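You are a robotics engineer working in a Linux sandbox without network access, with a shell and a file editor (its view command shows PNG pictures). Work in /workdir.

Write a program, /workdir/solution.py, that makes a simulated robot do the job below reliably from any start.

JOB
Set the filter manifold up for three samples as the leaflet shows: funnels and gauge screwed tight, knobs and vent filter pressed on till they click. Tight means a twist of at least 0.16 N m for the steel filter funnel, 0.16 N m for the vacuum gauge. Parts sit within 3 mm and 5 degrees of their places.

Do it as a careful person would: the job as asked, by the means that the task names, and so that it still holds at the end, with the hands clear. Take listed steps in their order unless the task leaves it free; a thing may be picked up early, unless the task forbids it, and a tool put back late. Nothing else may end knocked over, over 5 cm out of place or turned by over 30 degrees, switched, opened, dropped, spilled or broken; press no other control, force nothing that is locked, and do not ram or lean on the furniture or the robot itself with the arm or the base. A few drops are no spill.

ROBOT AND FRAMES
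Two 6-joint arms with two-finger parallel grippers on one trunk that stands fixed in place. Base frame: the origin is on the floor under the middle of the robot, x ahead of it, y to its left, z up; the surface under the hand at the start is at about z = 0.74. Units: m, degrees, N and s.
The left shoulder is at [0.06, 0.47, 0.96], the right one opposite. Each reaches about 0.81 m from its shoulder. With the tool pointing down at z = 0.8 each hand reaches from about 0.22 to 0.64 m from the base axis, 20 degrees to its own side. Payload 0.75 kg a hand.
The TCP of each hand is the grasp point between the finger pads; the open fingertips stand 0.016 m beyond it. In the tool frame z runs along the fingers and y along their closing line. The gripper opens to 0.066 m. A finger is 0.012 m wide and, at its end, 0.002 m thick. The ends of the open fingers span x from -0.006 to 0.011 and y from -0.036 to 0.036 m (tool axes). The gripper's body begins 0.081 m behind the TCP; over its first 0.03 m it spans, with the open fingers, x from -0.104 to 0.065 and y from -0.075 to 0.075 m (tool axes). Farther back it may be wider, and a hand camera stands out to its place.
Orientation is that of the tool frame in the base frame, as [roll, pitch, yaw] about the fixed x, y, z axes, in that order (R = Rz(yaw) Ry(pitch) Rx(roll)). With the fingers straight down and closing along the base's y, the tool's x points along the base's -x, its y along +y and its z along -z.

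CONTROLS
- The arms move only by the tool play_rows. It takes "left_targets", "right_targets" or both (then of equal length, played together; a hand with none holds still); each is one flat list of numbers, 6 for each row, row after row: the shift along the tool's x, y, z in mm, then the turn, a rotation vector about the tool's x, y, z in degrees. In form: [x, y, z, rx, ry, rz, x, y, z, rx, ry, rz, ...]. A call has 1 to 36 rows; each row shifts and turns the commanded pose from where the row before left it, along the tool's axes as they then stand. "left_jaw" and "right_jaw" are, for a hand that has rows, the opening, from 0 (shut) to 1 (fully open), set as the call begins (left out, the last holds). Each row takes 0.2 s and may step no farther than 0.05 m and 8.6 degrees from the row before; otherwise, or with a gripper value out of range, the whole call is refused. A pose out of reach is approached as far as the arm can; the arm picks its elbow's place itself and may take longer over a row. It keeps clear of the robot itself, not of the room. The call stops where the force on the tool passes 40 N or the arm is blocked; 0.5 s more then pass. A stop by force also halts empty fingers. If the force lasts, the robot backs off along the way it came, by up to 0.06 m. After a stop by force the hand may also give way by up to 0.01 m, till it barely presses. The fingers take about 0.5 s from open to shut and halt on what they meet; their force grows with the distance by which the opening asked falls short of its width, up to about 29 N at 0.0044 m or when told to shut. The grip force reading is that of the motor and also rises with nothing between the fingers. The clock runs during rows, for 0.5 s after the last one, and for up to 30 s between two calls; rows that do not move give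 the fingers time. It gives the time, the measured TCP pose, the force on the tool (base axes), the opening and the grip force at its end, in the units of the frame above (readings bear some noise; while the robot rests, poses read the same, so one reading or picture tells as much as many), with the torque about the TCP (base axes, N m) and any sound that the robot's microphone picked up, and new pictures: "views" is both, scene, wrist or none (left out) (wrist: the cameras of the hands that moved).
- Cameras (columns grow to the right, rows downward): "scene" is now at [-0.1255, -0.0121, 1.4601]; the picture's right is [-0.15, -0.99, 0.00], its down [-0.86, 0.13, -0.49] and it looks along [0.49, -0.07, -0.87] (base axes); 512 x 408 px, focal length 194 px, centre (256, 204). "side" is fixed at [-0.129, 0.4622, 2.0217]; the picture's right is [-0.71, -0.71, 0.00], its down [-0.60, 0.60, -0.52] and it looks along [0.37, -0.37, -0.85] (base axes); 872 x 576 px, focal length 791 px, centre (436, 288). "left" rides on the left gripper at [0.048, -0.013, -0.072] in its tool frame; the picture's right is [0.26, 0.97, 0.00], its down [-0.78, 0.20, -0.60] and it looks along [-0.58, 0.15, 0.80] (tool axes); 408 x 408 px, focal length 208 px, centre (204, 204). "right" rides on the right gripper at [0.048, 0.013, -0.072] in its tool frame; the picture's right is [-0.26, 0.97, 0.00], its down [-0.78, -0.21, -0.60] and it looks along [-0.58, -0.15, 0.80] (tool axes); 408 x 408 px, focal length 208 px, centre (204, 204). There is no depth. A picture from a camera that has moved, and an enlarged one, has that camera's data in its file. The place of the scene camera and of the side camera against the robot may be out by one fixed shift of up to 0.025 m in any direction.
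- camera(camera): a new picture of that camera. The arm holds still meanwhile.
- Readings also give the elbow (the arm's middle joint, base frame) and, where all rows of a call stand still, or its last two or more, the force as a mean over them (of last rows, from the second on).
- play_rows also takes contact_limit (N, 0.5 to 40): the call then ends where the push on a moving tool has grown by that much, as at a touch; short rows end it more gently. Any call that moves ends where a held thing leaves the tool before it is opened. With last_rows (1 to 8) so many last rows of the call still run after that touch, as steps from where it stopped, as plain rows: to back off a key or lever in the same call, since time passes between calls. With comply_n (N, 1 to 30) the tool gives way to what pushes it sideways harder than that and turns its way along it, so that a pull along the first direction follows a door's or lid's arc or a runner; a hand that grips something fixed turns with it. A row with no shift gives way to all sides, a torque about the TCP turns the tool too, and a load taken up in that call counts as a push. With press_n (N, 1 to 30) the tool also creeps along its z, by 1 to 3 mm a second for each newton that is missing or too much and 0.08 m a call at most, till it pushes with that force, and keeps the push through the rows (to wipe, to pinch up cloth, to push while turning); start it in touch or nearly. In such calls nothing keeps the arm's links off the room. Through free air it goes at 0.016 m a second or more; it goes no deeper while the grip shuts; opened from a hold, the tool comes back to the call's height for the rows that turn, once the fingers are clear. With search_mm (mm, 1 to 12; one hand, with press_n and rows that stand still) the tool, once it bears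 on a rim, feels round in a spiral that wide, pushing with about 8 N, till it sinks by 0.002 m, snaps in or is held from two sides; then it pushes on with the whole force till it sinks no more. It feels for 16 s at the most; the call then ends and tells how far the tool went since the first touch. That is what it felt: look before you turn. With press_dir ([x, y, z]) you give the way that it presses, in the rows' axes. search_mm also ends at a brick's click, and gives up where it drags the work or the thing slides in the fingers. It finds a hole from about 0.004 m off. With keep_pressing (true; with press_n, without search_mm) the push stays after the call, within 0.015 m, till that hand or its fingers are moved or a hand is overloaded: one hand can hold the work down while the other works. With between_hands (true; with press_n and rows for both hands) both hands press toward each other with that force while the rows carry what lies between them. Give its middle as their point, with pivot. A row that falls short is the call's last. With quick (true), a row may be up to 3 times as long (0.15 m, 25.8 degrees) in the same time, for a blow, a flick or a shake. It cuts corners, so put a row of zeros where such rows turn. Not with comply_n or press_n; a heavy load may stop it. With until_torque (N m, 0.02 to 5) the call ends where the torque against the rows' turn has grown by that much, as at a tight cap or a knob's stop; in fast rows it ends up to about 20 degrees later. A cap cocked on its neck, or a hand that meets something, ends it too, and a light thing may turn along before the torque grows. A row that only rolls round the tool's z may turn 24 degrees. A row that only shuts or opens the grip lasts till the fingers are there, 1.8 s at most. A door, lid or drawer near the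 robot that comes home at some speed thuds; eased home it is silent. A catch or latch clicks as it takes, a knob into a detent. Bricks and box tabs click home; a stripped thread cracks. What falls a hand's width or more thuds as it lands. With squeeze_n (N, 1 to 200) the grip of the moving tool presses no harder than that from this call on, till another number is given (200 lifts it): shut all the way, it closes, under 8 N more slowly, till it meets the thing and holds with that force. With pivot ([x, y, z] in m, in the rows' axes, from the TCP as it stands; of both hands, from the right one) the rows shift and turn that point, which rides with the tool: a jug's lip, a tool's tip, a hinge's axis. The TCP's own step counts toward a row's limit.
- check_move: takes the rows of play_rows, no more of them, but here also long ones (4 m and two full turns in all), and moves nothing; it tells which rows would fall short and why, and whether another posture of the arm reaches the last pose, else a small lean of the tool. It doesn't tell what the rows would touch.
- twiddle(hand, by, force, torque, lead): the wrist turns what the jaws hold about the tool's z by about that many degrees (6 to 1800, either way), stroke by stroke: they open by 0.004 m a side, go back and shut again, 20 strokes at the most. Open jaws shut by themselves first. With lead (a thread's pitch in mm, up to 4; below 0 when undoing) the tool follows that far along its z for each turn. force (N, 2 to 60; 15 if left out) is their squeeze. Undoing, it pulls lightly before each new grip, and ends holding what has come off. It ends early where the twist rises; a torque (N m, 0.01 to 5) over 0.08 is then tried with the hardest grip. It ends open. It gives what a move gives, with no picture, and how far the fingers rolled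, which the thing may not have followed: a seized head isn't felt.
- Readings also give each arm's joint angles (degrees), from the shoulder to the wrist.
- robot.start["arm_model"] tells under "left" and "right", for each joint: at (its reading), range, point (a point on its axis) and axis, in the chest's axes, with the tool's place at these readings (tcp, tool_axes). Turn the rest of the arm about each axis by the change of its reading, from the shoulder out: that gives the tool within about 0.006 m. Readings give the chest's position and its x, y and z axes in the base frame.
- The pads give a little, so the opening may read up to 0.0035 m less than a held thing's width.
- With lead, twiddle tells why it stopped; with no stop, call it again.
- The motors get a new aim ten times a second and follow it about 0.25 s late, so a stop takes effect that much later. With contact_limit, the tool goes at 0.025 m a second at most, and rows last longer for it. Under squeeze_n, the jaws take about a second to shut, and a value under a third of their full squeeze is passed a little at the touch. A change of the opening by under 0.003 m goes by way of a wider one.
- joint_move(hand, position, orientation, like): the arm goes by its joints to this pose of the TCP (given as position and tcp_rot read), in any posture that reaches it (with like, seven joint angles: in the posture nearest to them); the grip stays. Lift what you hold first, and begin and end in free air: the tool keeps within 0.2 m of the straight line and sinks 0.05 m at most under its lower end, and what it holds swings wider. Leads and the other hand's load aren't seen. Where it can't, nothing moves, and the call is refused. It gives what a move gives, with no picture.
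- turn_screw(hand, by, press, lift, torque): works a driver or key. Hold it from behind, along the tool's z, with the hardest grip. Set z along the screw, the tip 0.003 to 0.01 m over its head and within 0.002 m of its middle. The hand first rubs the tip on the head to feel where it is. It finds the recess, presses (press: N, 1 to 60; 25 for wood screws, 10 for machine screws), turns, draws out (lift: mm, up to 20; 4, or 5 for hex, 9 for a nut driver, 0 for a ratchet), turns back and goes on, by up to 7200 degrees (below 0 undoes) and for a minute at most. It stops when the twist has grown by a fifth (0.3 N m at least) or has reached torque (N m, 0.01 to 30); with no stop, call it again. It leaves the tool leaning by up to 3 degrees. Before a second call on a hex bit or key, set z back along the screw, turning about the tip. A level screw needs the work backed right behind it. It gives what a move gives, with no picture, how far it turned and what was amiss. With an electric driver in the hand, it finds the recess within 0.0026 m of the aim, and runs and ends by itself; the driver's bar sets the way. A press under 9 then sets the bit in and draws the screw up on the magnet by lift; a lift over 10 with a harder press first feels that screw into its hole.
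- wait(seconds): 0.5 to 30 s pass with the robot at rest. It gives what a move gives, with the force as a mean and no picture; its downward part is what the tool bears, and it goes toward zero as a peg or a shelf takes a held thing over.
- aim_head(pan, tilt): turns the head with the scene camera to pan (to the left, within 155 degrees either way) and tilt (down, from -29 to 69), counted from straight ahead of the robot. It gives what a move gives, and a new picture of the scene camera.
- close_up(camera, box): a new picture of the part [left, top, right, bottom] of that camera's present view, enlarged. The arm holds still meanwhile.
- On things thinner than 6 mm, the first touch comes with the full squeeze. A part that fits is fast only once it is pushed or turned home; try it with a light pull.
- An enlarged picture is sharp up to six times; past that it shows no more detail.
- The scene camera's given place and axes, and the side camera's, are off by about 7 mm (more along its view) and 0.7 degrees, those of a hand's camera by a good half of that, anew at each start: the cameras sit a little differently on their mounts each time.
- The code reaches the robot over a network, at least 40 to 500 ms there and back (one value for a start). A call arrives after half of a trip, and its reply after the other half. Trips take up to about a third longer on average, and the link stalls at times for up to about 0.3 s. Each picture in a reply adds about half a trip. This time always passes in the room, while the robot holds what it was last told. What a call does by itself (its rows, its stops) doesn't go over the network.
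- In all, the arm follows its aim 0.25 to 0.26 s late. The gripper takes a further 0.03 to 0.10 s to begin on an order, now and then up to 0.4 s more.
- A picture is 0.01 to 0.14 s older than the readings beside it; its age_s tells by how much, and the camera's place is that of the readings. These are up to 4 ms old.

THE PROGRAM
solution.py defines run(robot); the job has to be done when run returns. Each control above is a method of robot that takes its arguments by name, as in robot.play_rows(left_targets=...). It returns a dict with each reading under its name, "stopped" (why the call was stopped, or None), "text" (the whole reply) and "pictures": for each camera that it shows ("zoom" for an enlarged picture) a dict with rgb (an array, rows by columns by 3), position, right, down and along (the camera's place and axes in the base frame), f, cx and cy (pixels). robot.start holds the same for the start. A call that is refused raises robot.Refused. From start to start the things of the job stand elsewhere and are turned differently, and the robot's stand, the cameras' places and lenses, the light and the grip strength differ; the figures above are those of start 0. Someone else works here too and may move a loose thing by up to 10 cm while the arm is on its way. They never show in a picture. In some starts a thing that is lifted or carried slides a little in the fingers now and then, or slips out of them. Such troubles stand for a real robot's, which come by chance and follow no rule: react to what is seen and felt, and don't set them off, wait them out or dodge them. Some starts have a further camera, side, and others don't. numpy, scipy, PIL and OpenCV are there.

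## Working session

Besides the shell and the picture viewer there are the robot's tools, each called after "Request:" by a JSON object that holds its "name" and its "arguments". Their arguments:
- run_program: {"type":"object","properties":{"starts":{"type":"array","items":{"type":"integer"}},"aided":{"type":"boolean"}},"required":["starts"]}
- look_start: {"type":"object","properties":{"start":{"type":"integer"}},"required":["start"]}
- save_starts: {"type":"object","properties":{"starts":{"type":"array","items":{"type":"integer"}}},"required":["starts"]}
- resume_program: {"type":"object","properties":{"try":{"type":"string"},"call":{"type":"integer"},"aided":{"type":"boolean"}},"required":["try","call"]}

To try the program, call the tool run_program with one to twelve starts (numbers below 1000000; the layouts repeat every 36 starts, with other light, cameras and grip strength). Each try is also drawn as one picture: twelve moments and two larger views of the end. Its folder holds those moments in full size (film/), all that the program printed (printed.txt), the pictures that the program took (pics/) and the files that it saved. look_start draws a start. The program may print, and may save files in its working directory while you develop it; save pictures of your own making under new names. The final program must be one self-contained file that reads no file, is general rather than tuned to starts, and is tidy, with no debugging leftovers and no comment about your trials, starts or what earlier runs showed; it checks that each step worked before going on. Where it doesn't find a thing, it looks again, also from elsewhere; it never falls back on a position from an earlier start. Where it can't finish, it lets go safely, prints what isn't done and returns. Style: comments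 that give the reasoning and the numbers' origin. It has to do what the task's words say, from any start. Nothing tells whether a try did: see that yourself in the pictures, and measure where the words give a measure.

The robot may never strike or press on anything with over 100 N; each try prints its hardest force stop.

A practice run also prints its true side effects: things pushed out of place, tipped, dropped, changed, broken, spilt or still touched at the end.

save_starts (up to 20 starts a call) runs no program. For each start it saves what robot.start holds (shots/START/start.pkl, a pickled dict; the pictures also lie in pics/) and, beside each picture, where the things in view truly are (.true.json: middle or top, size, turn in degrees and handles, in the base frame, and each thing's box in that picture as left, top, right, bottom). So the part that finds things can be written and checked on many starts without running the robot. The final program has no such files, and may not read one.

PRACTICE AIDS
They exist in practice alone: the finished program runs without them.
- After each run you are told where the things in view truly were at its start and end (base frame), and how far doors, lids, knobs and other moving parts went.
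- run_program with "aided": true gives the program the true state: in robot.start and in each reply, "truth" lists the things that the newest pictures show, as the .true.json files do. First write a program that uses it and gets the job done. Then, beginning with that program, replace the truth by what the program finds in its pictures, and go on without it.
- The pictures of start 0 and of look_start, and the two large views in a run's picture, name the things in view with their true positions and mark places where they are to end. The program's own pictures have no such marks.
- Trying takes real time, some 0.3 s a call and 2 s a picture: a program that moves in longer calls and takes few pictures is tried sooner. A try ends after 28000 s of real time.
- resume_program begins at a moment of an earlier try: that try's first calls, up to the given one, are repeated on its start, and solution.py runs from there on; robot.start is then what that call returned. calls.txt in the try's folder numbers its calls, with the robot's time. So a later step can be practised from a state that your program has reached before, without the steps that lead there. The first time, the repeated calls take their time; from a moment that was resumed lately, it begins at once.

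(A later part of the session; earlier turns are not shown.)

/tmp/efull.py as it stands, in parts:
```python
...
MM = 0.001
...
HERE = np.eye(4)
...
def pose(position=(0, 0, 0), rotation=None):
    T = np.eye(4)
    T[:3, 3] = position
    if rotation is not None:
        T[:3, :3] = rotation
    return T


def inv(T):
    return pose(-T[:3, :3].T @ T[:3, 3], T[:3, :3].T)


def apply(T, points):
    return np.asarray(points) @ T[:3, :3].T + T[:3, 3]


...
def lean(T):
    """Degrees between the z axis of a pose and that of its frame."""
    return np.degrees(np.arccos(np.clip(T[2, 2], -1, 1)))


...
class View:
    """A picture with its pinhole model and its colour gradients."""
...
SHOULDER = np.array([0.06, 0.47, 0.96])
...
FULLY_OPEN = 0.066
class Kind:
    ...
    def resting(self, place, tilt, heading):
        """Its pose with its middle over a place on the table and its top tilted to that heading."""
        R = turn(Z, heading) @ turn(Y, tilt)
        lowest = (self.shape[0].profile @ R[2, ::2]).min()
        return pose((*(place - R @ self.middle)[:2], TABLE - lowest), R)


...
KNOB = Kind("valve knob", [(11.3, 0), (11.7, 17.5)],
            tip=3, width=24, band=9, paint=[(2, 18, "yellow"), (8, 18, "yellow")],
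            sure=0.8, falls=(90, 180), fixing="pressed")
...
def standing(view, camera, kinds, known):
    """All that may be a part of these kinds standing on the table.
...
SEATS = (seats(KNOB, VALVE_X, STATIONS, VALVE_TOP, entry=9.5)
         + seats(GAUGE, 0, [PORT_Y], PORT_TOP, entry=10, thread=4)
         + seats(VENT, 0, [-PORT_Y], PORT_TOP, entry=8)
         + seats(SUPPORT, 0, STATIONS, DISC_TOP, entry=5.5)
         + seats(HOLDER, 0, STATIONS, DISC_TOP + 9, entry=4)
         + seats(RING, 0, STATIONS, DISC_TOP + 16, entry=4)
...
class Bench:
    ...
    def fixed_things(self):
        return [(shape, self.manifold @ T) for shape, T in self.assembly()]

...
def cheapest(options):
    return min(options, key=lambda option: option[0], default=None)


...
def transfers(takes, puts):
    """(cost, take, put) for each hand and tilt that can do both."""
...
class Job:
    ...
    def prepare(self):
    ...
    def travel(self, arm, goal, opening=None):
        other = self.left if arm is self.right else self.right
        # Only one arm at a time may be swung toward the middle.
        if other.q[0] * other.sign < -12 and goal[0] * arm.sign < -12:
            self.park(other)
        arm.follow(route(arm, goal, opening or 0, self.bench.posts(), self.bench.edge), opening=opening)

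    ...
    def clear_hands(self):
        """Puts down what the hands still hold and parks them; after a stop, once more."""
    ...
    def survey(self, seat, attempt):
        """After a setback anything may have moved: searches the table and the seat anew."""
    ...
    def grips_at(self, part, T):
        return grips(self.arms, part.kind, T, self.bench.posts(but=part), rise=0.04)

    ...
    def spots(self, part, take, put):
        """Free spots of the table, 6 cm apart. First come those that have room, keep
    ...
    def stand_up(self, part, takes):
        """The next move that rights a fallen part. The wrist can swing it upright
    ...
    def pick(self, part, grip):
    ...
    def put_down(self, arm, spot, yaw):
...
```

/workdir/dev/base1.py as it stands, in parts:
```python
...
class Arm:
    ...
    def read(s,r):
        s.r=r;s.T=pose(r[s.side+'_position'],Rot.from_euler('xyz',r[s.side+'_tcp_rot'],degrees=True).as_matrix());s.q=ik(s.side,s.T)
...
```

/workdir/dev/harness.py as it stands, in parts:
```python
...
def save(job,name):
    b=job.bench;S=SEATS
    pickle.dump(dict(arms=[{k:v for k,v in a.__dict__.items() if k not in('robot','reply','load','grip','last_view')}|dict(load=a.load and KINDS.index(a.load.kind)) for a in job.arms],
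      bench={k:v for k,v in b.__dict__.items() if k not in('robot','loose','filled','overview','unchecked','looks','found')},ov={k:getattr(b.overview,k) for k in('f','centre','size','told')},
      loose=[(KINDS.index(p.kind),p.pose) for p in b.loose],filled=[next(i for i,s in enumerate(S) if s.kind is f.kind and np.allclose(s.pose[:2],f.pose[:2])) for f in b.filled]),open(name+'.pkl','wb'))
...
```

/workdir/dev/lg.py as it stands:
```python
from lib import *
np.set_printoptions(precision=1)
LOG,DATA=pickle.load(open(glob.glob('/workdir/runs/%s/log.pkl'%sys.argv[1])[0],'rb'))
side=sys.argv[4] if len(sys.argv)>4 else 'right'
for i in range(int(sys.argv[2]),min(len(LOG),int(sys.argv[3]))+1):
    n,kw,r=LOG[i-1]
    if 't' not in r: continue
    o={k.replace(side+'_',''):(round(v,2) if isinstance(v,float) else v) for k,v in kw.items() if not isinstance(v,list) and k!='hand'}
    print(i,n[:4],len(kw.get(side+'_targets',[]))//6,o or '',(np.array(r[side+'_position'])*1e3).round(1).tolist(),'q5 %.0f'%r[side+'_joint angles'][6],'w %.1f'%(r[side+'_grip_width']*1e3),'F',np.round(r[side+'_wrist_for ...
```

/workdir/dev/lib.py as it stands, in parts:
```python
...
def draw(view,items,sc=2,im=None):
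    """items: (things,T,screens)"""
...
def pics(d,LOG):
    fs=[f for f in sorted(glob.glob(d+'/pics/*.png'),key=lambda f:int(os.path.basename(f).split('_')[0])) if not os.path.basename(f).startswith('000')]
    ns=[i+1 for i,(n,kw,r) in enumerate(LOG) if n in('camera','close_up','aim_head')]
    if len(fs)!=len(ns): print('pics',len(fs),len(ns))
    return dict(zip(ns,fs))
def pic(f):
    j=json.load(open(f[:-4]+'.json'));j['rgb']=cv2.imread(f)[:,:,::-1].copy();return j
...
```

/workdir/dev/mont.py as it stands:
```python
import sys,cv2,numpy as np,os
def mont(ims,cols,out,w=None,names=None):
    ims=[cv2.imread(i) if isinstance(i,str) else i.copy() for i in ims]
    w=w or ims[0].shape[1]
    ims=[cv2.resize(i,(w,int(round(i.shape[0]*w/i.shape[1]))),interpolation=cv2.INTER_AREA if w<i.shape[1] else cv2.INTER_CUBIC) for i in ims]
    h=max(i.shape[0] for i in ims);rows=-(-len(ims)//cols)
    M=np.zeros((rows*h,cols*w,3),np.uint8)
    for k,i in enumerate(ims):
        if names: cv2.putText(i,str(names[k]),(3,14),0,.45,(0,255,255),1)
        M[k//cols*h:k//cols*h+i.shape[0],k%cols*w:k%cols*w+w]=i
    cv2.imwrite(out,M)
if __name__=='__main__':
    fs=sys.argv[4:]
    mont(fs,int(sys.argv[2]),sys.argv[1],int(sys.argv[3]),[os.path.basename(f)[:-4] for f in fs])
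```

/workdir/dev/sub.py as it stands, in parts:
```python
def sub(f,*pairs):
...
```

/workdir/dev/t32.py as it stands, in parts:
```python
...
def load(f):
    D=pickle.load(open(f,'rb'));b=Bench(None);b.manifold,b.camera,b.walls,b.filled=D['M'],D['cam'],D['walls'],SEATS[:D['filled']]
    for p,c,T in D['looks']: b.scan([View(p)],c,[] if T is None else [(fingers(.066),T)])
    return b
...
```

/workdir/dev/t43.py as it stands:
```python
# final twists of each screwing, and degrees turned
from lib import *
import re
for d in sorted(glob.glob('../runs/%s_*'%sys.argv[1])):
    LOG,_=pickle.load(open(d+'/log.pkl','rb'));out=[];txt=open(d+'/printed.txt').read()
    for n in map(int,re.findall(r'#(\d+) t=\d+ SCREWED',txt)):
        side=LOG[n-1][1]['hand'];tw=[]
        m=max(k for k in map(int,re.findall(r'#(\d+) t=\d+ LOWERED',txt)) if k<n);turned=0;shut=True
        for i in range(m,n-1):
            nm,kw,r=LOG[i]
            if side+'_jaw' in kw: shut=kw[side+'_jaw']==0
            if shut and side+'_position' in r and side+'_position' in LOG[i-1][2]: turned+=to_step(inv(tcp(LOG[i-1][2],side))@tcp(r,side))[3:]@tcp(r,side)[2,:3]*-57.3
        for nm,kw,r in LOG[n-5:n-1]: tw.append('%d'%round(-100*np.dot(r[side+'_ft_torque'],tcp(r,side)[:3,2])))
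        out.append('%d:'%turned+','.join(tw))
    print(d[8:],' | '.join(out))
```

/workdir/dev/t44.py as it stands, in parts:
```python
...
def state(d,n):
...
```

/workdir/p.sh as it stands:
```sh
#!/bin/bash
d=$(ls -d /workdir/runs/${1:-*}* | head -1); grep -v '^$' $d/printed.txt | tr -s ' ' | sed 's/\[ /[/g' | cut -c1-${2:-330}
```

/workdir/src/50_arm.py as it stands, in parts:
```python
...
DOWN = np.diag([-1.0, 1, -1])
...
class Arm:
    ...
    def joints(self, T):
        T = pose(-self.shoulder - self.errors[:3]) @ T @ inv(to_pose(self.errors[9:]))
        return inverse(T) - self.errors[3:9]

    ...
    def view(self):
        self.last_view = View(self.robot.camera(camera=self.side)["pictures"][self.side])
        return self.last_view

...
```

View /tmp/a.png

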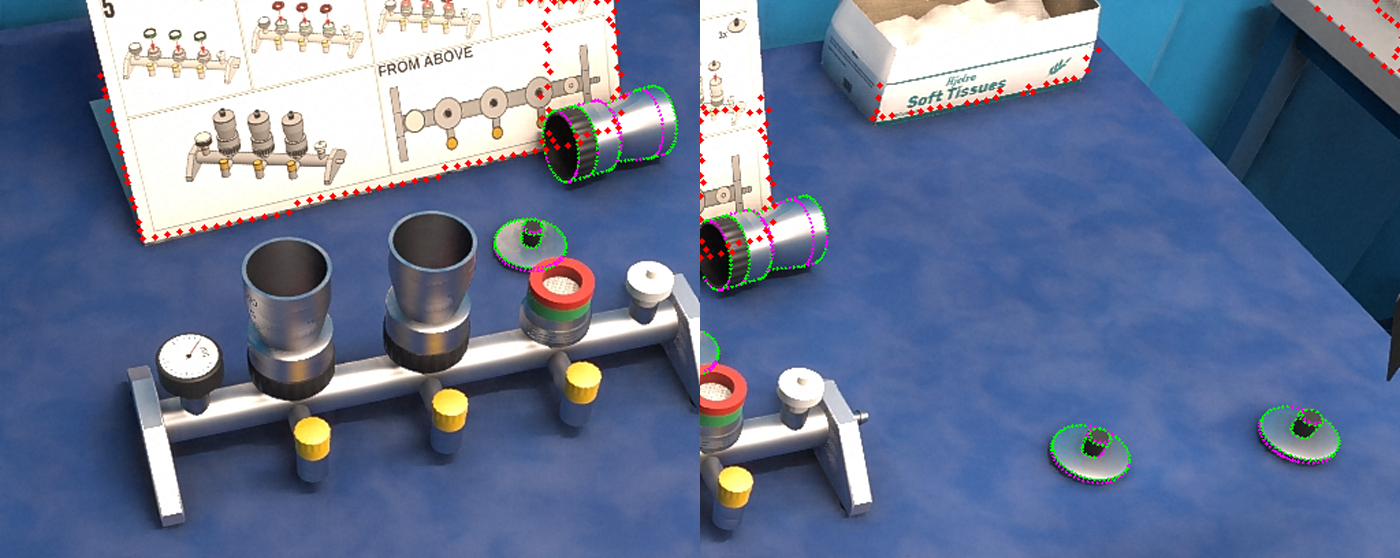

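```bash
cd /workdir; ./p.sh 023_start110 150 | grep -E "PLAN (knob|gauge)|Setback|sight_part knob" | head -24; ./p.sh 023_start53 150 | grep -E "PLAN (holder)|Setback" | head; ./p.sh 023_start112 150 | grep -E "PLAN (knob)|Setback" | head -5;  ./p.sh 023_start83 150 | grep -B5 -A8 "fingers missed"; python dev/t43.py 023 | cut -c1-200
```

```text
#16 t=72 PLAN knob cost 3.7 R0 yaw -30->0 [521.2 -761. ] 
 #18 fit sight_part knob sh 0.00 n 0 sur 0.0 [0. 0. 0. 0. 0. -0.]
Setback: the valve knob is not where it was.
#46 t=156 PLAN knob cost 4.2 R0 yaw -75->-180 [502.3 -711.9] 
 #48 fit sight_part knob sh 0.91 n 62 sur 1.2 [1.3 -0.1 -0.5 -0.4 0.1 -0. ]
 #50 fit sight_part knob sh 0.87 n 74 sur 1.8 [-0.3 -0.9 -1.1 -0. 0.2 0. ]
#76 t=218 PLAN knob cost 5.1 R0 yaw 105->0 [337.6 -296.4] 
 #78 fit sight_part knob sh 0.97 n 66 sur 1.2 [-0.7 0.3 0.2 0.3 0.1 -0. ]
 #80 fit sight_part knob sh 0.95 n 81 sur 1.0 [0.1 0.3 -0.1 0.2 0.1 -0. ]
Setback: no valve knob is in sight and in reach.
Setback: no valve knob is in sight and in reach.
#132 t=347 PLAN knob cost 4.7 R0 yaw -15->0 [354.4 -426.2] 
 #134 fit sight_part knob sh 0.90 n 61 sur 1.4 [-1.8 -1.9 0.1 -0.3 -0.3 0. ]
 #136 fit sight_part knob sh 0.91 n 78 sur 1.0 [0.4 -0.3 -0.5 -0.2 -0.1 0. ]
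#151 t=378 PLAN gauge cost 4.9 R0 yaw 15->90 [322.8 -211.6] 
Setback: the right hand was stopped: stopped in row 16 (right hand): the held thing left the tool; the commanded pose is now the measured one.
Setback: the vent filter is not where it was.
#243 t=614 PLAN holder cost 3.6 R0 yaw 60->60 [311.7 1. ] 
#274 t=669 PLAN holder cost 10.0 L22 yaw -105->-60 [564.3 152.1] via [330. -10.8] 
#287 t=708 PLAN holder cost 3.2 R0 yaw 60->30 [330. -10.8] 
#306 t=752 PLAN holder cost 16.9 R-33 yaw -180->60 [470.6 21.2] 
#30 t=132 PLAN knob cost 4.2 R0 yaw 45->0 [272.5 -185.8] 
#49 t=175 PLAN knob cost 10.7 R-22 yaw -150->150 [526.9 -498.6] 
#71 t=234 PLAN knob cost 11.0 R-22 yaw 0->150 [199.2 -535.2] 
Setback: the filter support is not where it was.
 #243 fit perched holder sh 0.74 n 136 sur 1.0 [0.2 -0.1 -3. -0.4 0.7 0. ]
 fit paint holder 1.0
#243 t=594 PLAN holder cost 8.9 L12 yaw 165->-60 [492.1 113.3] via [325. -65.7] 
 #247 fit sight_part holder sh 0.85 n 162 sur 0.9 [2.9 -1.6 0.2 -0.2 0.1 -0. ]
 #249 fit sight_part holder sh 0.84 n 188 sur 0.5 [-0.1 0.2 -0. -0.1 0.1 0. ]
Setback: the fingers missed the membrane holder.
#256 t=629 CLEAR []
#265 t=640 PLAN holder cost 9.3 L12 yaw 120->-60 [471.9 117. ] via [325. -65.7] 
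 #267 fit sight_part holder sh 0.85 n 166 sur 0.5 [1.5 -2.1 0.1 0. -0.1 -0. ]
 #269 fit sight_part holder sh 0.87 n 191 sur 0.6 [0.3 0.3 -0.1 0. 0.2 0. ]
 #275 fit look holder sh 0.84 n 169 sur 0.5 [0. -0.1 0.4 0.3 -0. 0. ]
#278 t=679 PLAN holder cost 3.2 R0 yaw 90->30 [325. -65.7] 
 #281 fit sight_part holder sh 0.79 n 142 sur 1.0 [-0.7 -4.3 0.6 -0. 0. 0. ]
 #283 fit sight_part holder sh 0.78 n 159 sur 0.2 [-0.3 0.1 -0. -0.1 0. 0. ]
```

```bash
cd /workdir/dev; python lg.py 023_start83 246 256 left | cut -c1-160; head -20 t43.py; cat > t45.py <<'E'
from t44 import *
d='/workdir/runs/023_start110'
job,LOG=state(d,94);b=job.bench;P=pics(d,LOG);ims=[]
for n in range(95,103):
    if n not in P or LOG[n-1][0]!='close_up': continue
    v=View(pic(P[n]));S=list(standing(v,b.camera,[KNOB],b.fixed_things()))
    print(n,[('%.2f'%s.score,(s.pose[:2,3]*1e3).round()) for s in S])
    ims.append(draw(v,[([(s.kind.shape,HERE)],inv(b.camera)@s.pose,[]) for s in S],sc=1))
ims=ims[1:3]
for n in (106,108,130,132): 
    if n in P: ims.append(cv2.imread(P[n]))
mont(ims,3,'/tmp/a.png',500)
E
python t45.py
```

```text
246 play 10 {'jaw': 0.91} [496.5, 124.9, 784.8] q5 -157 w 59.8 F [2, 0, 2] Mz 0.01  
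248 play 7  [498.6, 123.2, 761.9] q5 -157 w 59.8 F [-4, 3, 1] Mz 0.02  
250 play 5  [497.2, 123.9, 755.4] q5 -157 w 59.8 F [-5, 4, 2] Mz 0.0  
251 play 5  [500.4, 121.6, 762.8] q5 -157 w 59.8 F [-4, 3, 0] Mz 0.05  
252 play 5  [499.9, 125.0, 755.4] q5 -158 w 59.8 F [4, -2, 6] Mz -0.03  
253 play 4  [502.8, 123.1, 764.0] q5 -158 w 59.8 F [-2, 2, 0] Mz -0.01  
254 play 3 {'squeeze_n': 200, 'jaw': 0.0} [504.5, 121.7, 769.2] q5 -157 w 0.0 F [-4, 4, 0] Mz -0.05  
255 play 3 {'squeeze_n': 200, 'jaw': 0.91} [504.3, 122.1, 766.5] q5 -157 w 60.0 F [0, 0, 0] Mz -0.06  
256 play 7  [504.2, 122.1, 782.4] q5 -157 w 60.0 F [4, -3, -1] Mz 0.01  
# final twists of each screwing, and degrees turned
from lib import *
import re
for d in sorted(glob.glob('../runs/%s_*'%sys.argv[1])):
    LOG,_=pickle.load(open(d+'/log.pkl','rb'));out=[];txt=open(d+'/printed.txt').read()
    for n in map(int,re.findall(r'#(\d+) t=\d+ SCREWED',txt)):
        side=LOG[n-1][1]['hand'];tw=[]
        m=max(k for k in map(int,re.findall(r'#(\d+) t=\d+ LOWERED',txt)) if k<n);turned=0;shut=True
        for i in range(m,n-1):
            nm,kw,r=LOG[i]
            if side+'_jaw' in kw: shut=kw[side+'_jaw']==0
            if shut and side+'_position' in r and side+'_position' in LOG[i-1][2]: turned+=to_step(inv(tcp(LOG[i-1][2],side))@tcp(r,side))[3:]@tcp(r,side)[2,:3]*-57.3
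        for nm,kw,r in LOG[n-5:n-1]: tw.append('%d'%round(-100*np.dot(r[side+'_ft_torque'],tcp(r,side)[:3,2])))
        out.append('%d:'%turned+','.join(tw))
    print(d[8:],' | '.join(out))
97 []
98 [('0.71', array([ 353., -430.]))]
99 [('0.78', array([ 353., -430.]))]
100 []
101 []
102 [('0.53', array([ 353., -430.]))]
```

View /tmp/a.png

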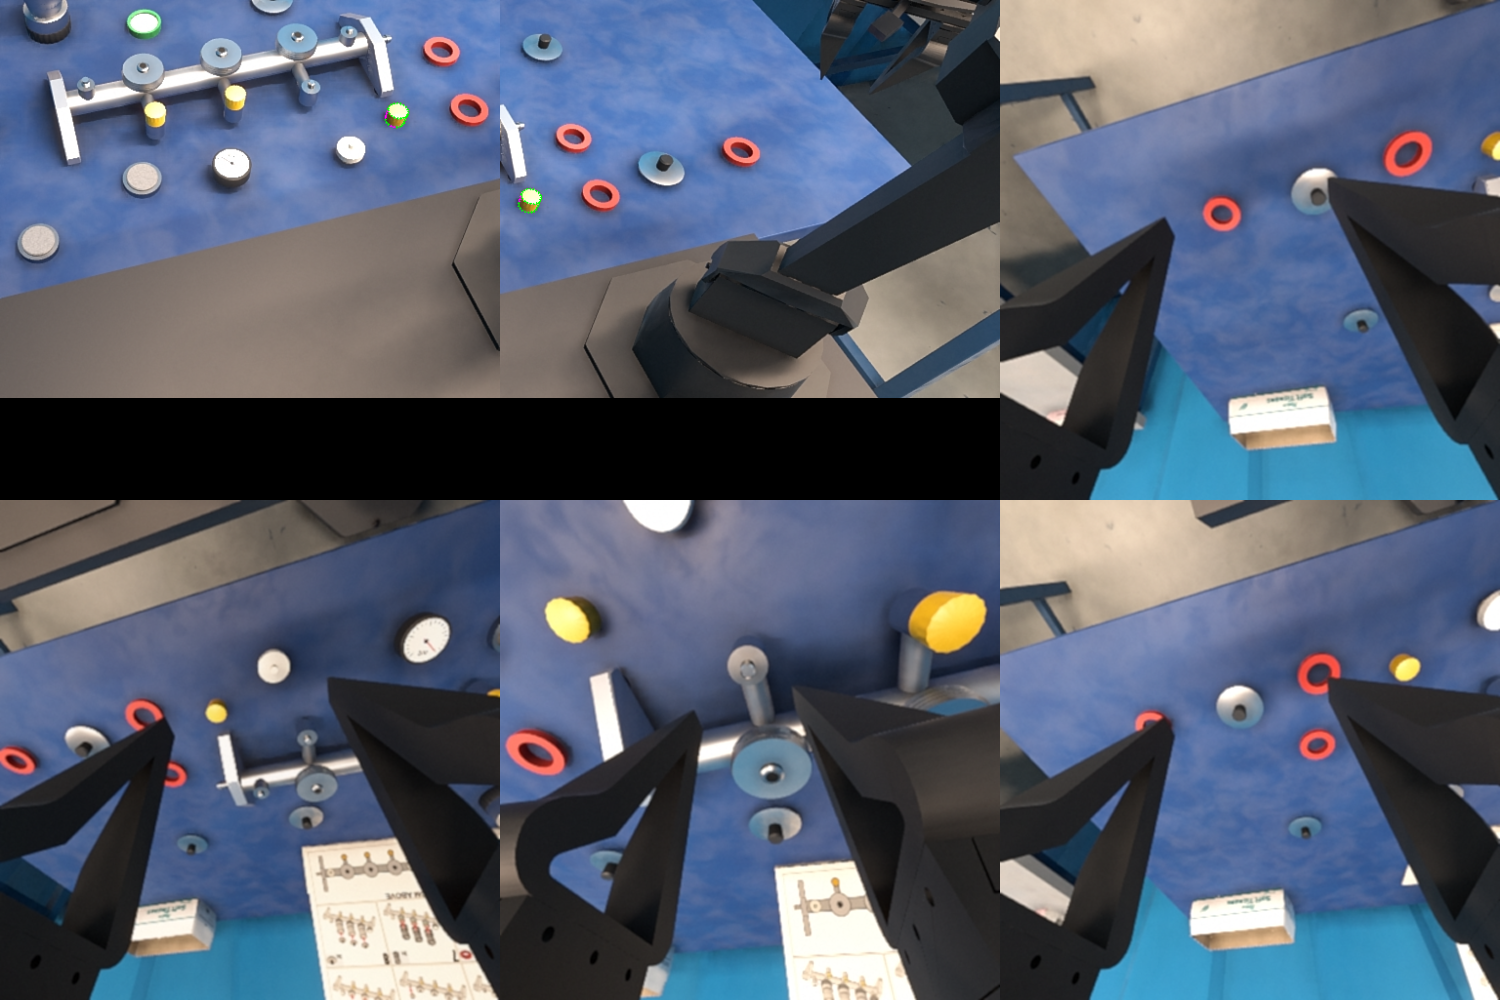

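```bash
cd /workdir/dev; cat ../src/50_arm.py; python t43.py 023 | cut -c1-200; cat > t45.py <<'E'
from t44 import *
d='/workdir/runs/023_start110'
for n in (16,46,94,120,132):
    job,LOG=state(d,n);b=job.bench
    print(n,[((apply(p.pose,p.kind.middle)*1e3).round(),round(lean(p.pose))) for p in b.loose if p.kind is KNOB])
E
python t45.py
```

```text
# --------------------------------------------------------------------------
# The arms
# --------------------------------------------------------------------------

# From robot.start["arm_model"]. Joints: base turn, shoulder, elbow, forearm
# roll, wrist bend, tool roll. Poses here count from the shoulder.
UPPER_ARM, FOREARM, HAND = np.array([0.05955, 0, 0.3]), 0.3, 0.1997
JOINT_RANGE = np.array([(-120, -100, 27, -80, 14, -165), (120, 69.3, 172, 80, 122, 165)])
DOWN = np.diag([-1.0, 1, -1])
FLANGE = turn(Y, -90) @ DOWN


def forward(q):
    R = turn(Z, q[0]) @ turn(Y, q[1])
    elbow = R @ UPPER_ARM
    R = R @ turn(Y, q[2] - 90)
    wrist = elbow + R[:, 0] * FOREARM
    R = R @ turn(X, q[3]) @ turn(Y, q[4]) @ turn(X, q[5])
    return pose(wrist + R[:, 0] * HAND, R @ FLANGE)


def inverse(T):
    """The elbow-up joints for a pose. Out of reach, the arm comes out stretched,
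    which is beyond JOINT_RANGE."""
    wrist = T[:3, 3] - HAND * T[:3, 2]
    a, d = norm(UPPER_ARM), norm(wrist)
    base, rise, crook, upper, lower = np.degrees([
        np.arctan2(wrist[1], wrist[0]), np.arcsin(wrist[2] / d), np.arcsin(UPPER_ARM[2] / a),
        np.arccos(min(1, (a * a + d * d - FOREARM ** 2) / (2 * a * d))),
        np.arccos(min(1, (FOREARM ** 2 + d * d - a * a) / (2 * FOREARM * d)))])
    shoulder, slope = crook - rise - upper, lower - rise
    R = (turn(Z, base) @ turn(Y, slope)).T @ T[:3, :3] @ FLANGE.T
    hand = np.arctan2(R[1, 0], -R[2, 0]), np.arccos(R[0, 0].clip(-1, 1)), np.arctan2(R[0, 1], R[0, 2])
    return np.r_[base, shoulder, slope + 90 - shoulder, np.degrees(hand)]


def in_range(q):
    return bool(np.all((q >= JOINT_RANGE[0]) & (q <= JOINT_RANGE[1])))


def row_length(a, b):
    """The step between two postures, as a share of what a row may hold (50 mm, 0.15 rad)."""
    step = to_step(inv(forward(a)) @ forward(b))
    return max(norm(step[:3]) / 0.05, norm(step[3:]) / 0.15)


def row_ends(length):
    """The shares of a way, so many full rows long, at which its rows end. They
    start gently and die away, so that no joint coasts beyond where it is led."""
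    left, step = [0.0], 0.012
    while left[-1] < length or len(left) < 2:
        left.append(left[-1] + step)
        step = min(2.2 * step, 1, max(0.2, 0.55 * (length - left[-1])))
    return 1 - np.array(left[-2::-1]) / left[-1]


class Arm:
    """One arm: where its tool truly is, and how to get it to a true pose."""

    # What the joints' offsets leave unexplained; it changes with the posture.
    SLACK = spread(1.0, 0.25)

    def __init__(self, robot, side):
        self.robot, self.side = robot, side
        self.sign = 1 if side == "left" else -1
        self.shoulder = SHOULDER * (1, self.sign, 1)
        # Drawn in and turned aside, out of the scene camera's view of the table.
        self.parked = np.array([8 if side == "left" else -45, -18, 121, 0, 77, 0])
        # The camera's stated place on the hand, till find_camera knows better.
        self.mount = pose((0.0483, -self.sign * 0.0128, -0.072),
                          turn(Z, self.sign * 165.18) @ turn(Y, 36.64) @ turn(Z, -90))
        # A Kalman filter learns from the hand camera how the readings err: the
        # shoulder's shift against the scene camera's frame (m), an offset for
        # each joint (degrees), and the slack. The doubts begin as wide as the stated errors.
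        self.errors = np.zeros(15)
        self.cov = block_diag(np.diag(np.square([0.018, 0.018, 0.005, 0.8, 1, 1, 3, 3, 3])), self.SLACK)
        # What moves have taught about sag and play, beyond the usual values.
        self.more_sag, self.more_play = np.zeros(6), np.zeros(6)
        self.load = None  # the part in the fingers,
        self.held = None  # its pose in the tool frame,
        self.grip = None  # and the grip by which it was taken
        self.q, self.last_view, self.heard = None, None, ""
        self.note(robot.start)
        self.lose_aim()

    # ---- Readings and what they truly mean

    def note(self, reply):
        self.reply = reply
        self.heard += str(reply.get("heard", ""))
        rotation = Rotation.from_euler("xyz", reply[self.side + "_tcp_rot"], degrees=True).as_matrix()
        q = inverse(pose(reply[self.side + "_position"] - self.shoulder, rotation))
        if self.q is not None:
            # What was learnt of the slack fades over some 60 degrees of joint travel.
            kept = np.exp(-norm(q - self.q) / 60)
            fade = np.r_[np.ones(9), np.full(6, kept)]
            self.errors *= fade
            self.cov *= np.outer(fade, fade)
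            self.cov[9:, 9:] += (1 - kept ** 2) * self.SLACK
        self.q = q
        self.opening = reply[self.side + "_grip_width"]

    def true_pose(self, q, errors=None):
        errors = self.errors if errors is None else errors
        return pose(self.shoulder + errors[:3]) @ forward(q + errors[3:9]) @ to_pose(errors[9:])

    def joints(self, T):
        T = pose(-self.shoulder - self.errors[:3]) @ T @ inv(to_pose(self.errors[9:]))
        return inverse(T) - self.errors[3:9]

    @property
    def tool(self):
        return self.true_pose(self.q)

    @property
    def camera(self):
        return self.tool @ self.mount

    @property
    def twist(self):
        """The torque that resists a clockwise turn, seen from above."""
        return -np.dot(self.reply[self.side + "_ft_torque"], self.tool[:3, 2])

    @property
    def click(self):
        """The last sound of a snap fit: "snap" as it takes, "pop" as it comes loose."""
        sounds = [word for word in ("snap", "pop") if word in self.heard]
        return max(sounds, key=self.heard.rfind, default=None)

    # ---- Looking

    def view(self):
        self.last_view = View(self.robot.camera(camera=self.side)["pictures"][self.side])
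        return self.last_view

    def find_camera(self, views):
        """Finds how the camera sits on the hand, from where it sees the fingers. Their
        long edges also fit from 7 mm too near or too far, so several distances compete."""
        guesses = [self.mount @ pose(Z * back * MM) for back in (-12, -4, 4, 12)]
        fits = [fit(view, [(fingers(self.opening), HERE)], inv(T), spread(4, 0.3, T), tries=120)
                for view, T in product(views, guesses)]
        best = max(fits, key=lambda f: f.share)
        if best.share < 0.65:
            raise Trouble(f"the {self.side} camera does not show the fingers")
        self.mount = inv(best.T)

    def screens(self, things):
        """The fingers, their load and these things, in the camera's frame."""
        own = [(fingers(self.opening), HERE)] + ([(self.load.kind.shape, self.held)] if self.load else [])
        hand, world = inv(self.mount), inv(self.camera)
        return [(shape, hand @ T) for shape, T in own] + [(shape, world @ T) for shape, T in things]

    def sway(self, T):
        """How each of the filter's errors seems to move a thing at T."""
        back = inv(self.tool)
        steps = [to_step(back @ self.true_pose(self.q, self.errors + 1e-5 * e)) for e in np.eye(15)]
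        return -carry(inv(back @ T)) @ np.transpose(steps) / 1e-5

    def sight(self, view, things, T, doubt, others, tries):
        """Fits things that are believed at T, give or take the covariance doubt."""
        J = self.sway(T)
        cov = J @ self.cov @ J.T + doubt
        return fit(view, things, inv(self.camera) @ T, cov, self.screens(others), tries)

    def learn(self, f, T, doubt):
        """Takes the arm's share of what a sighting showed; gives the things' new pose."""
        J = self.sway(T)
        before = J @ self.cov @ J.T + doubt
        gain = self.cov @ J.T @ np.linalg.inv(before)
        self.errors = self.errors + gain @ to_step(inv(T) @ self.camera @ f.T)
        self.cov = self.cov - gain @ (before - f.cov) @ gain.T
        self.cov = (self.cov + self.cov.T) / 2
        return self.camera @ f.T

    # ---- Moving

    def sag(self, q):
        """Degrees by which the joints hang beyond their aim; the shoulder's grows with the reach."""
        return self.more_sag + (0, 2.35 * norm(forward(q)[:2, 3]), 0.5, 0, 0, 0)

    def play(self, q):
        """Degrees by which friction stops the joints short of where they would hang."""
        return self.more_play + (0.22, 1.45 * norm(forward(q)[:2, 3]), 0.48, 0.12, 0.15, 0.25)

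    def lose_aim(self):
        """Assumes the aim under which the joints would rest where they are."""
        self.aim, self.aim_known = self.q - self.sag(self.q), False

    def set_aim(self, q):
        """Rows count from the pose last commanded, which no reading tells and a
        stop changes. A joint move to a pose close by makes it known again."""
        T = forward(q)
        # The readings count seven joints, of which the third is idle, and mirror the left arm's.
        like = np.insert(q * (-self.sign, 1, 1, -self.sign, 1, -self.sign), 2, 0)
        self.note(self.robot.joint_move(
            hand=self.side, position=(T[:3, 3] + self.shoulder).tolist(), like=like.tolist(),
            orientation=Rotation.from_matrix(T[:3, :3]).as_euler("xyz", degrees=True).tolist()))
        self.aim, self.aim_known = q, True

    def rows(self, aims, opening=None, **options):
        """Plays one row to each of these joint aims; tells whether all were played."""
        if opening is not None:
            options[self.side + "_jaw"] = min(1.0, opening / FULLY_OPEN)
        # A row that is too long is split.
        aims = [q for a, b in zip([self.aim, *aims], aims)
                for q in np.linspace(a, b, 2 + int(row_length(a, b) / 0.97))[1:]]
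        for first in range(0, len(aims), 36):
            some = list(aims[first:first + 36])
            poses = [forward(q) for q in [self.aim] + some]
            steps = np.array([to_step(inv(a) @ b) for a, b in zip(poses, poses[1:])])
            targets = np.c_[steps[:, :3] / MM, np.degrees(steps[:, 3:])]
            options[self.side + "_targets"] = targets.ravel().tolist()
            self.note(self.robot.play_rows(**options))
            self.aim = some[-1]
            if self.reply["stopped"] or "out of reach" in self.reply["text"]:
                self.lose_aim()
                return False
        return True

    def leads(self, stops):
        """The aims that lead the joints to these stops, each from ahead by its
        play, after one that takes the play up; and the ways that they last pull."""
        if not self.aim_known:
            self.relax()
        pull, aims = np.zeros(6), []
        for before, q in zip([self.q, *stops], stops):
            pull = np.clip(pull + (q - before) / 0.03, -1, 1)
            if not aims:
                aims.append(before - self.sag(before) + pull * self.play(before))
            aims.append(q - self.sag(q) + pull * self.play(q))
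        return aims, pull

    def follow(self, path, free=True, **options):
        """Follows a path of joints at three quarters of full speed."""
        path = np.vstack([self.q, path])
        way = np.cumsum([0] + [row_length(a, b) / 0.75 for a, b in zip(path, path[1:])])
        ends = row_ends(way[-1]) * way[-1]
        aims, pull = self.leads(np.transpose([np.interp(ends, way, joint) for joint in path.T]))
        if not self.rows(aims, **options):
            raise Trouble(f"the {self.side} hand was stopped: {self.reply['stopped'] or 'out of reach'}")
        if free:
            # In free air the miss corrects sag and play, but only in part, since friction scatters.
            miss = np.clip(self.q - path[-1], -1, 1)
            self.more_sag = np.clip(self.more_sag + 0.45 * miss * abs(pull), -2, 2)
            self.more_play = np.clip(self.more_play - 0.12 * miss * pull, -0.12, 0.4)

    def line(self, goal, start=None):
        """The joints along the straight way to a pose."""
        start = self.tool if start is None else start
        step = to_step(inv(start) @ goal)
        count = 1 + int(max(norm(step[:3]) / 0.008, norm(step[3:]) / 0.07))
        return [self.joints(start @ to_pose(step * (i + 1) / count)) for i in range(count)]

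    def move(self, goal, **options):
        self.follow(self.line(goal), **options)

    def steer(self, goal, within, **options):
        """Friction makes small moves miss by a millimetre or so; this goes on till
        the miss is within so many mm, sideways and in height, or the tool bears on something."""
        for _ in range(4):
            self.move(goal, **options)
            miss = (self.tool - goal)[:3, 3] / MM
            # Friction alone reads up to 15 N.
            borne = miss[2] > 0 and self.reply[self.side + "_wrist_force"][2] > 20
            if borne or (norm(miss[:2]) < within[0] and abs(miss[2]) < within[1]):
                break

    def press(self, newtons, rows):
        """Pushes straight down, then eases off where the tool has got to."""
        self.rows([self.aim] * rows, press_n=newtons, press_dir=(-self.tool[2, :3]).tolist())
        self.relax()

    def relax(self):
        """Takes all push and twist off the tool."""
        self.lose_aim()
        self.set_aim(self.aim)

    def jaws(self, opening, squeeze=200):
        """Still rows cover the gripper's delay and its travel, which is slower under a limit."""
        if not self.aim_known:
            self.relax()
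        self.rows([self.aim] * (3 if squeeze == 200 else 5), opening, squeeze_n=squeeze)

    def grips(self, kind):
        """The pads give, so that the opening reads some 1.5 mm under the width."""
        return abs(self.opening + 1.5 * MM - kind.width) < 4 * MM


023_start110 1092:35,38,43,64 | 729:22,28,37,50 | 722:21,32,34,59 | 730:25,7,33,52
023_start111 1081:27,29,36,55 | 725:20,25,32,57 | 734:27,34,31,50 | 733:35,25,34,57
023_start112 1088:28,36,41,27 | 742:32,34,43,48 | 737:23,29,36,46 | 734:34,32,40,63
023_start113 1081:18,28,37,58 | 720:25,33,32,47 | 721:24,26,35,52 | 722:24,31,31,52
023_start114 1080:19,30,34,55 | 721:23,29,36,49 | 733:27,32,33,54 | 734:11,27,37,51
023_start115 1081:22,30,35,48 | 734:-1,-4,-6,54 | 733:28,18,33,47 | 731:30,35,34,49
023_start116 1094:33,44,38,47 | 735:15,30,33,44 | 729:22,35,45,46 | 737:30,29,34,48
023_start45 1088:29,35,32,55 | 721:24,29,34,54 | 722:25,26,39,54 | 723:21,28,36,46
023_start47 1086:25,31,39,67 | 722:15,36,29,55 | 728:18,26,34,56
023_start53 1081:24,34,36,56 | 741:31,28,35,54 | 722:24,28,34,48 | 729:14,22,33,34
023_start82 1082:22,30,36,54 | 723:24,31,34,47 | 722:23,31,32,53 | 739:17,31,37,51
023_start83 1087:26,34,36,57 | 750:-4,19,19,47 | 734:26,33,43,46 | 728:23,26,35,46
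16 [(array([ 521., -761.,  749.]), 0), (array([ 338., -297.,  749.]), 0), (array([ 353., -430.,  749.]), 0)]
46 [(array([ 502., -712.,  749.]), 0), (array([ 338., -296.,  749.]), 0), (array([ 354., -431.,  749.]), 173)]
94 [(array([ 354., -431.,  749.]), 173)]
120 [(array([ 354., -431.,  749.]), 173)]
132 [(array([ 354., -426.,  749.]), 0)]
```

```bash
cd /workdir/dev; cat > t46.py <<'E'
# steer sequences before each grip: z of each move
from lib import *
import re
cnt=Counter()
for d in sorted(glob.glob('../runs/02[13]_*')):
    LOG,_=pickle.load(open(d+'/log.pkl','rb'))
    for i,(nm,kw,r) in enumerate(LOG):
        for side in('left','right'):
            if kw.get(side+'_jaw')==0 and kw.get('squeeze_n')==200:
                j=i-1
                while LOG[j][0]=='play_rows': j-=1
                if LOG[j][0]!='camera': continue
                n=i-1-j;cnt[side,n]+=1
                z=[LOG[k][2][side+'_position'][2]*1e3 for k in [j-1]+list(range(j+1,i+1))]
                if n>=4: print(d[8:],i,side,np.round(np.array(z[1:])-z[0]+4,1),'reach %.2f'%norm(np.array(r[side+'_position'][:2])-SHOULDER[:2]*(1,1 if side=='left' else -1)))
print(sorted(cnt.items()))
E
python t46.py; cat e10.py
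```

```text
021_start108 22 right [ 0.3 -2.6 -2.5 -0.2  0.1] reach 0.46
021_start108 237 right [-0.5  0.  -0.1  0.6  0.7] reach 0.55
021_start108 259 left [-3.4  0.4 -2.1 -0.4  0.7] reach 0.52
021_start108 463 right [-1.3  1.5 -3.5  0.6  0.7] reach 0.55
021_start108 521 right [-3.4 -0.7 -0.5 -3.8 -3.5] reach 0.55
021_start108 560 right [4.2 2.1 4.4 1.  0.8] reach 0.55
021_start109 190 left [-1.8 -3.3  0.  -3.4 -3.5] reach 0.66
021_start109 416 left [-1.2 -1.8  0.1 -2.2 -2.1] reach 0.43
021_start109 490 right [-2.1  0.5  0.6 -0.4 -0.4] reach 0.54
021_start109 561 right [5.7 7.  5.5 0.6 0.9] reach 0.59
021_start42 142 right [ 1.2 -3.3  1.9 -1.2 -1.5] reach 0.54
021_start42 211 left [ 0.  -1.5  0.2 -1.1 -1.4] reach 0.38
021_start42 227 right [6.7 3.  3.1 6.9 6.8] reach 0.57
021_start42 247 left [-1.1 -1.4  0.3 -0.9 -1.2] reach 0.52
021_start42 293 right [ 2.1 -0.3 -1.9  1.4  2.1] reach 0.57
021_start75 22 right [0.8 0.6 0.7 1.1 1.1] reach 0.45
021_start75 93 right [ 2.2 -0.4 -0.5  1.4  1.7] reach 0.26
021_start75 237 right [ 1.7  1.8 -0.3  3.2  4.6] reach 0.60
021_start75 272 right [-1.5 -1.7 -3.8 -3.4 -3.2] reach 0.53
021_start75 382 right [-1.6 -2.1 -2.   5.1  6.2] reach 0.61
021_start80 159 left [ 0.5 -1.4  2.1  2.2  1.7] reach 0.54
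021_start80 174 right [-0.8  1.5 -1.1 -1.  -0.6] reach 0.49
021_start80 266 right [-0.4 -2.2 -2.3 -0.8  0.3] reach 0.49
021_start80 284 right [ 2.8 -3.9 -3.  -1.   0.2] reach 0.60
021_start80 459 right [-5.2  1.9 -2.7  0.4  0.8] reach 0.69
021_start80 552 right [-0.3 -5.4 -4.2 -3.2 -2.7] reach 0.64
021_start81 79 right [-1.2 -2.  -1.1 -1.2 -1.6] reach 0.26
021_start81 289 left [ 5.1 -1.4  5.2  4.1  4.1] reach 0.66
021_start81 354 right [ 5.7  1.3  5.1 -2.  -1.7] reach 0.64
021_start81 483 right [-3.2  1.7 -2.4  0.   0.1] reach 0.55
021_start82 156 right [-0.9 -0.4  0.8  0.4  0.8] reach 0.52
021_start82 235 right [-1.   1.  -2.   0.2  0.4] reach 0.46
021_start83 188 right [3.3 0.1 4.  2.6 2.6] reach 0.56
021_start83 227 left [-8.1  0.2 -8.2 -7.7 -7. ] reach 0.66
021_start83 261 left [ 2.1 -0.9 -2.1  1.7  2. ] reach 0.56
021_start83 368 right [ 1.3 -1.4  2.6  0.7  1. ] reach 0.62
021_start83 506 right [-1.  -0.9  3.1  0.6  0.5] reach 0.51
021_start84 22 right [4.  3.9 0.  5.  5.4] reach 0.58
021_start84 240 left [-3.8 -1.3 -2.9  0.5  0.8] reach 0.47
021_start84 256 right [-1.1 -2.3 -2.4  3.5  3.8] reach 0.58
021_start84 320 right [-2.4 -2.5 -2.4  1.6  1.5] reach 0.58
021_start84 360 right [ 1.5 -0.7  1.2 -0.6 -0.7] reach 0.40
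021_start84 398 right [4.8 7.2 0.2 5.8 5.7] reach 0.59
021_start84 436 right [ 0.3 -1.6  4.9 -0.3 -1.3] reach 0.57
021_start84 499 right [ 1.2 -1.7 -4.  -0.9 -0.1] reach 0.55
021_start84 544 left [-3.5  3.1 -9.4  2.   2.2] reach 0.63
021_start84 559 right [-1.3  0.6 -3.4 -1.8 -1.7] reach 0.55
021_start87 194 right [0.5 2.7 3.4 0.5 0.6] reach 0.61
021_start87 213 left [3.6 0.6 3.9 1.4 1.4] reach 0.55
021_start88 58 right [-0.2 -0.8  0.  -0.6 -0.7] reach 0.25
021_start89 320 right [-2.  -2.2 -0.1 -1.9 -2.1] reach 0.36
021_start89 354 right [-1.2 -1.1 -0.8  2.5  2.9] reach 0.54
021_start89 447 right [-3.2 -3.1 -6.6 -5.  -4.9] reach 0.66
021_start89 499 right [ 0.   4.3 -0.6  3.9  3.9] reach 0.57
023_start110 223 right [ 2.7  1.  -0.2 -0.8 -0.4] reach 0.51
023_start110 387 right [ 1.  -0.8  1.  -1.1 -1.3] reach 0.36
023_start111 142 right [ 2.1  0.  -0.9  0.6  2.8] reach 0.42
023_start111 299 right [ 1.5 -0.6  2.1 -0.9 -0.9] reach 0.52
023_start111 354 right [-2.1  1.3  2.   1.   0.9] reach 0.60
023_start112 58 right [-3.9  0.  -0.4 -2.  -2.5] reach 0.47
023_start112 96 right [-5.   1.5 -5.4 -0.6 -1.3] reach 0.67
023_start112 171 right [-2.  -1.9  1.   1.   0.9] reach 0.59
023_start112 512 left [ 0.8 -3.5  2.9 -3.3 -3.4] reach 0.64
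023_start113 200 right [0.6 1.2 1.6 3.  3.2] reach 0.55
023_start113 309 right [-1.9  4.  -1.8  0.7  1. ] reach 0.68
023_start113 571 right [-7.3 -7.  -0.5 -0.9 -0.7] reach 0.68
023_start114 142 right [0.7 1.  1.  1.5 1.4] reach 0.58
023_start114 462 right [ 0.9  1.3  0.6 -0.4 -0.3] reach 0.65
023_start115 313 right [ 0.7 -0.6  1.3  0.   0.1] reach 0.47
023_start115 349 left [-2.9 -2.8 -2.2 -1.  -0.8] reach 0.56
023_start115 441 right [1.1 2.  2.1 2.3 2.6] reach 0.54
023_start116 59 right [-2.  -2.5 -1.6 -0.2  0.1] reach 0.27
023_start116 204 right [ 0.9 -2.3 -3.1 -3.  -3. ] reach 0.54
023_start116 238 right [-2.1  1.2 -1.7 -1.3 -0.2] reach 0.54
023_start116 261 right [-8.   5.2 -0.7 -7.9 -8.1] reach 0.60
023_start116 375 right [ 0.5  2.  -1.   2.7  3.2] reach 0.50
023_start116 534 right [ 0.  -0.2 -2.4 -2.2 -1.8] reach 0.56
023_start116 553 right [-3.6  1.4 -2.8 -5.3 -5.4] reach 0.64
023_start45 307 left [-5.2 -5.2 -4.5 -4.  -4.1] reach 0.66
023_start45 416 right [-1.8  5.   2.9 -4.8 -4.7] reach 0.59
023_start45 507 left [ 0.7 -0.8  2.7 -1.  -1.2] reach 0.55
023_start47 137 right [ 0.9 -1.6  1.2 -0.3 -0.8] reach 0.49
023_start47 187 right [2.7 2.2 0.2 1.5 1.5] reach 0.53
023_start47 242 left [-5.4  0.9 -5.1 -2.2 -1.7] reach 0.56
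023_start47 344 right [-0.1 -1.2  0.2 -1.  -0.8] reach 0.27
023_start47 363 right [ 1.5 11.1  3.1  4.2  4.7] reach 0.62
023_start53 162 right [ 0.2 -1.9 -0.4 -0.6 -0.9] reach 0.46
023_start53 498 right [6.3 0.1 4.2 5.9 6.2] reach 0.66
023_start83 253 left [-2.5  4.9 -2.5  6.1 11.3] reach 0.56
[(('left', 1), 68), (('left', 2), 37), (('left', 3), 12), (('left', 4), 18), (('right', 1), 257), (('right', 2), 124), (('right', 3), 42), (('right', 4), 71)]
def experiment(robot):
    job=Job(robot);job.prepare();b=job.bench
    rng=np.random.default_rng(int(abs(robot.start['left_position'][0])*1e4))
    other=[(KNOB,90),(GAUGE,43),(VENT,55),(GAUGE,90)][rng.integers(4)]
    for kind,tilt in ((FUNNEL,90),other):
        try:
            ways=[]
            for p in [p for p in b.loose if p.kind is kind]:
                takes=job.takes(p)
                if not takes: continue
                for spot in islice(job.spots(p,cheapest(takes),cheapest(takes)),4):
                    for h in rng.uniform(0,360,3):
                        T=kind.resting(spot,tilt,h)
                        ways+=[(*w,T,p) for w in transfers(takes,job.grips_at(p,T))]
            _,take,put,T,p=cheapest(ways);job.pick(p,take);job.put_down(take.arm,T,put.yaw)
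            print('LAID',short(kind),tilt,T[:3,3]*1e3,take.tilt)
            if rng.random()<.6:
                takes=job.takes(p);ways=[]
                for spot in islice(job.spots(p,cheapest(takes),cheapest(takes)),2):
                    T=kind.resting(spot,tilt,rng.uniform(-60,60))
                    ways+=[(*w,T,p) for w in transfers(takes,job.grips_at(p,T))]
                _,take,put,T,p=cheapest(ways);job.pick(p,take);job.put_down(take.arm,T,put.yaw)
                print('LAID again',short(kind),tilt,T[:3,3]*1e3,take.tilt)
        except Trouble as e:
            print('T',e)
        job.clear_hands()
        seat=next(s for s in SEATS if s.kind is kind)
        for attempt in range(3):
            try:
                job.survey(SEATS[0] if kind is not KNOB else SEATS[3])
                F=[p for p in b.loose if p.fallen]
                print('SEEN',[(short(p.kind),apply(p.pose,p.kind.middle)*1e3,round(lean(p.pose))) for p in F],'off',job.right.errors[:2]*1e3)
                for p in F:
                    for _ in range(3):
                        if not p.fallen: break
                        takes=job.takes(p);way=takes and job.stand_up(p,takes)
                        if not way: print('NO WAY',len(takes));break
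                        c,take,put,T=way;print('#%d RIGHT'%SPY.n,take.arm.side,take.tilt,'cost %.0f'%c,T[:3,3]*1e3,round(lean(T)))
                        job.pick(p,take);job.put_down(take.arm,T,put.yaw)
                job.clear_hands();_tilted();break
            except Trouble as e:
                print('T',e);job.clear_hands()
```

```bash
cd /workdir; cat dev/sub.py; python - <<'E'
exec(open('dev/sub.py').read())
sub('src/50_arm.py',('''        for _ in range(4):
            self.move(goal, **options)
            miss = (self.tool - goal)[:3, 3] / MM
''','''        # A stretched arm can hunt to and fro by 4 mm, so later tries settle for less.
        for leeway in (1, 1, 1, 1.4, 1.8, 2.2, 2.6):
            self.move(goal, **options)
            miss = (self.tool - goal)[:3, 3] / MM / leeway
'''))
E
cat > dev/e11.py <<'E'
def experiment(robot):
    job=Job(robot);job.prepare();b=job.bench
    p=min([p for p in b.loose if p.kind is KNOB],key=lambda p:norm(p.pose[:2,3]-(.45,-.6)))
    def move(p,tilt):
        takes=job.grips_at(p,p.pose);ways=[]
        for spot in islice(job.spots(p,cheapest(takes),cheapest(takes)),4):
            for h in range(0,360,60) if tilt%180 else [0]:
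                T=KNOB.resting(spot,tilt,h);ways+=[(*w,T) for w in transfers(takes,job.grips_at(p,T))]
        _,take,put,T=cheapest(ways);job.pick(p,take);job.put_down(take.arm,T,put.yaw)
    move(p,0)
    p.pose=KNOB.resting(p.pose[:3,3],180,0)
    for _ in range(3):
        if not p.fallen: break
        takes=job.grips_at(p,p.pose);way=takes and job.stand_up(p,takes)
        if not way: print('NO WAY',len(takes));break
        c,take,put,T=way;print('#%d RIGHT'%SPY.n,take.arm.side,take.tilt,'cost %.0f'%c,T[:3,3]*1e3,round(lean(T)))
        job.pick(p,take);job.put_down(take.arm,T,put.yaw)
    job.right.view();job.travel(job.right,job.right.joints(pose(p.pose[:3,3]+Z*.06,DOWN)),FULLY_OPEN);job.right.view();print('#%d LOOKED'%SPY.n)
    job.clear_hands();job.survey(SEATS[0],1)
    print([(round(s.score,2),s.pose[:3,3]*1e3,round(lean(s.pose))) for s in b.found if s.kind is KNOB])
    save(job,'s%04d'%SPY.n)
E
./build.sh dev/e11.py
```

```text
def sub(f,*pairs):
    f='/workdir/'+f;s=open(f).read()
    for a,b in pairs:
        if isinstance(a,tuple):
            i=s.index(a[0]);j=s.index(a[1],i) if a[1] else len(s);s=s[:i]+b+s[j:];continue
        assert a in s,(f,a)
        s=s.replace(a,b)
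    open(f,'w').write(s)
```

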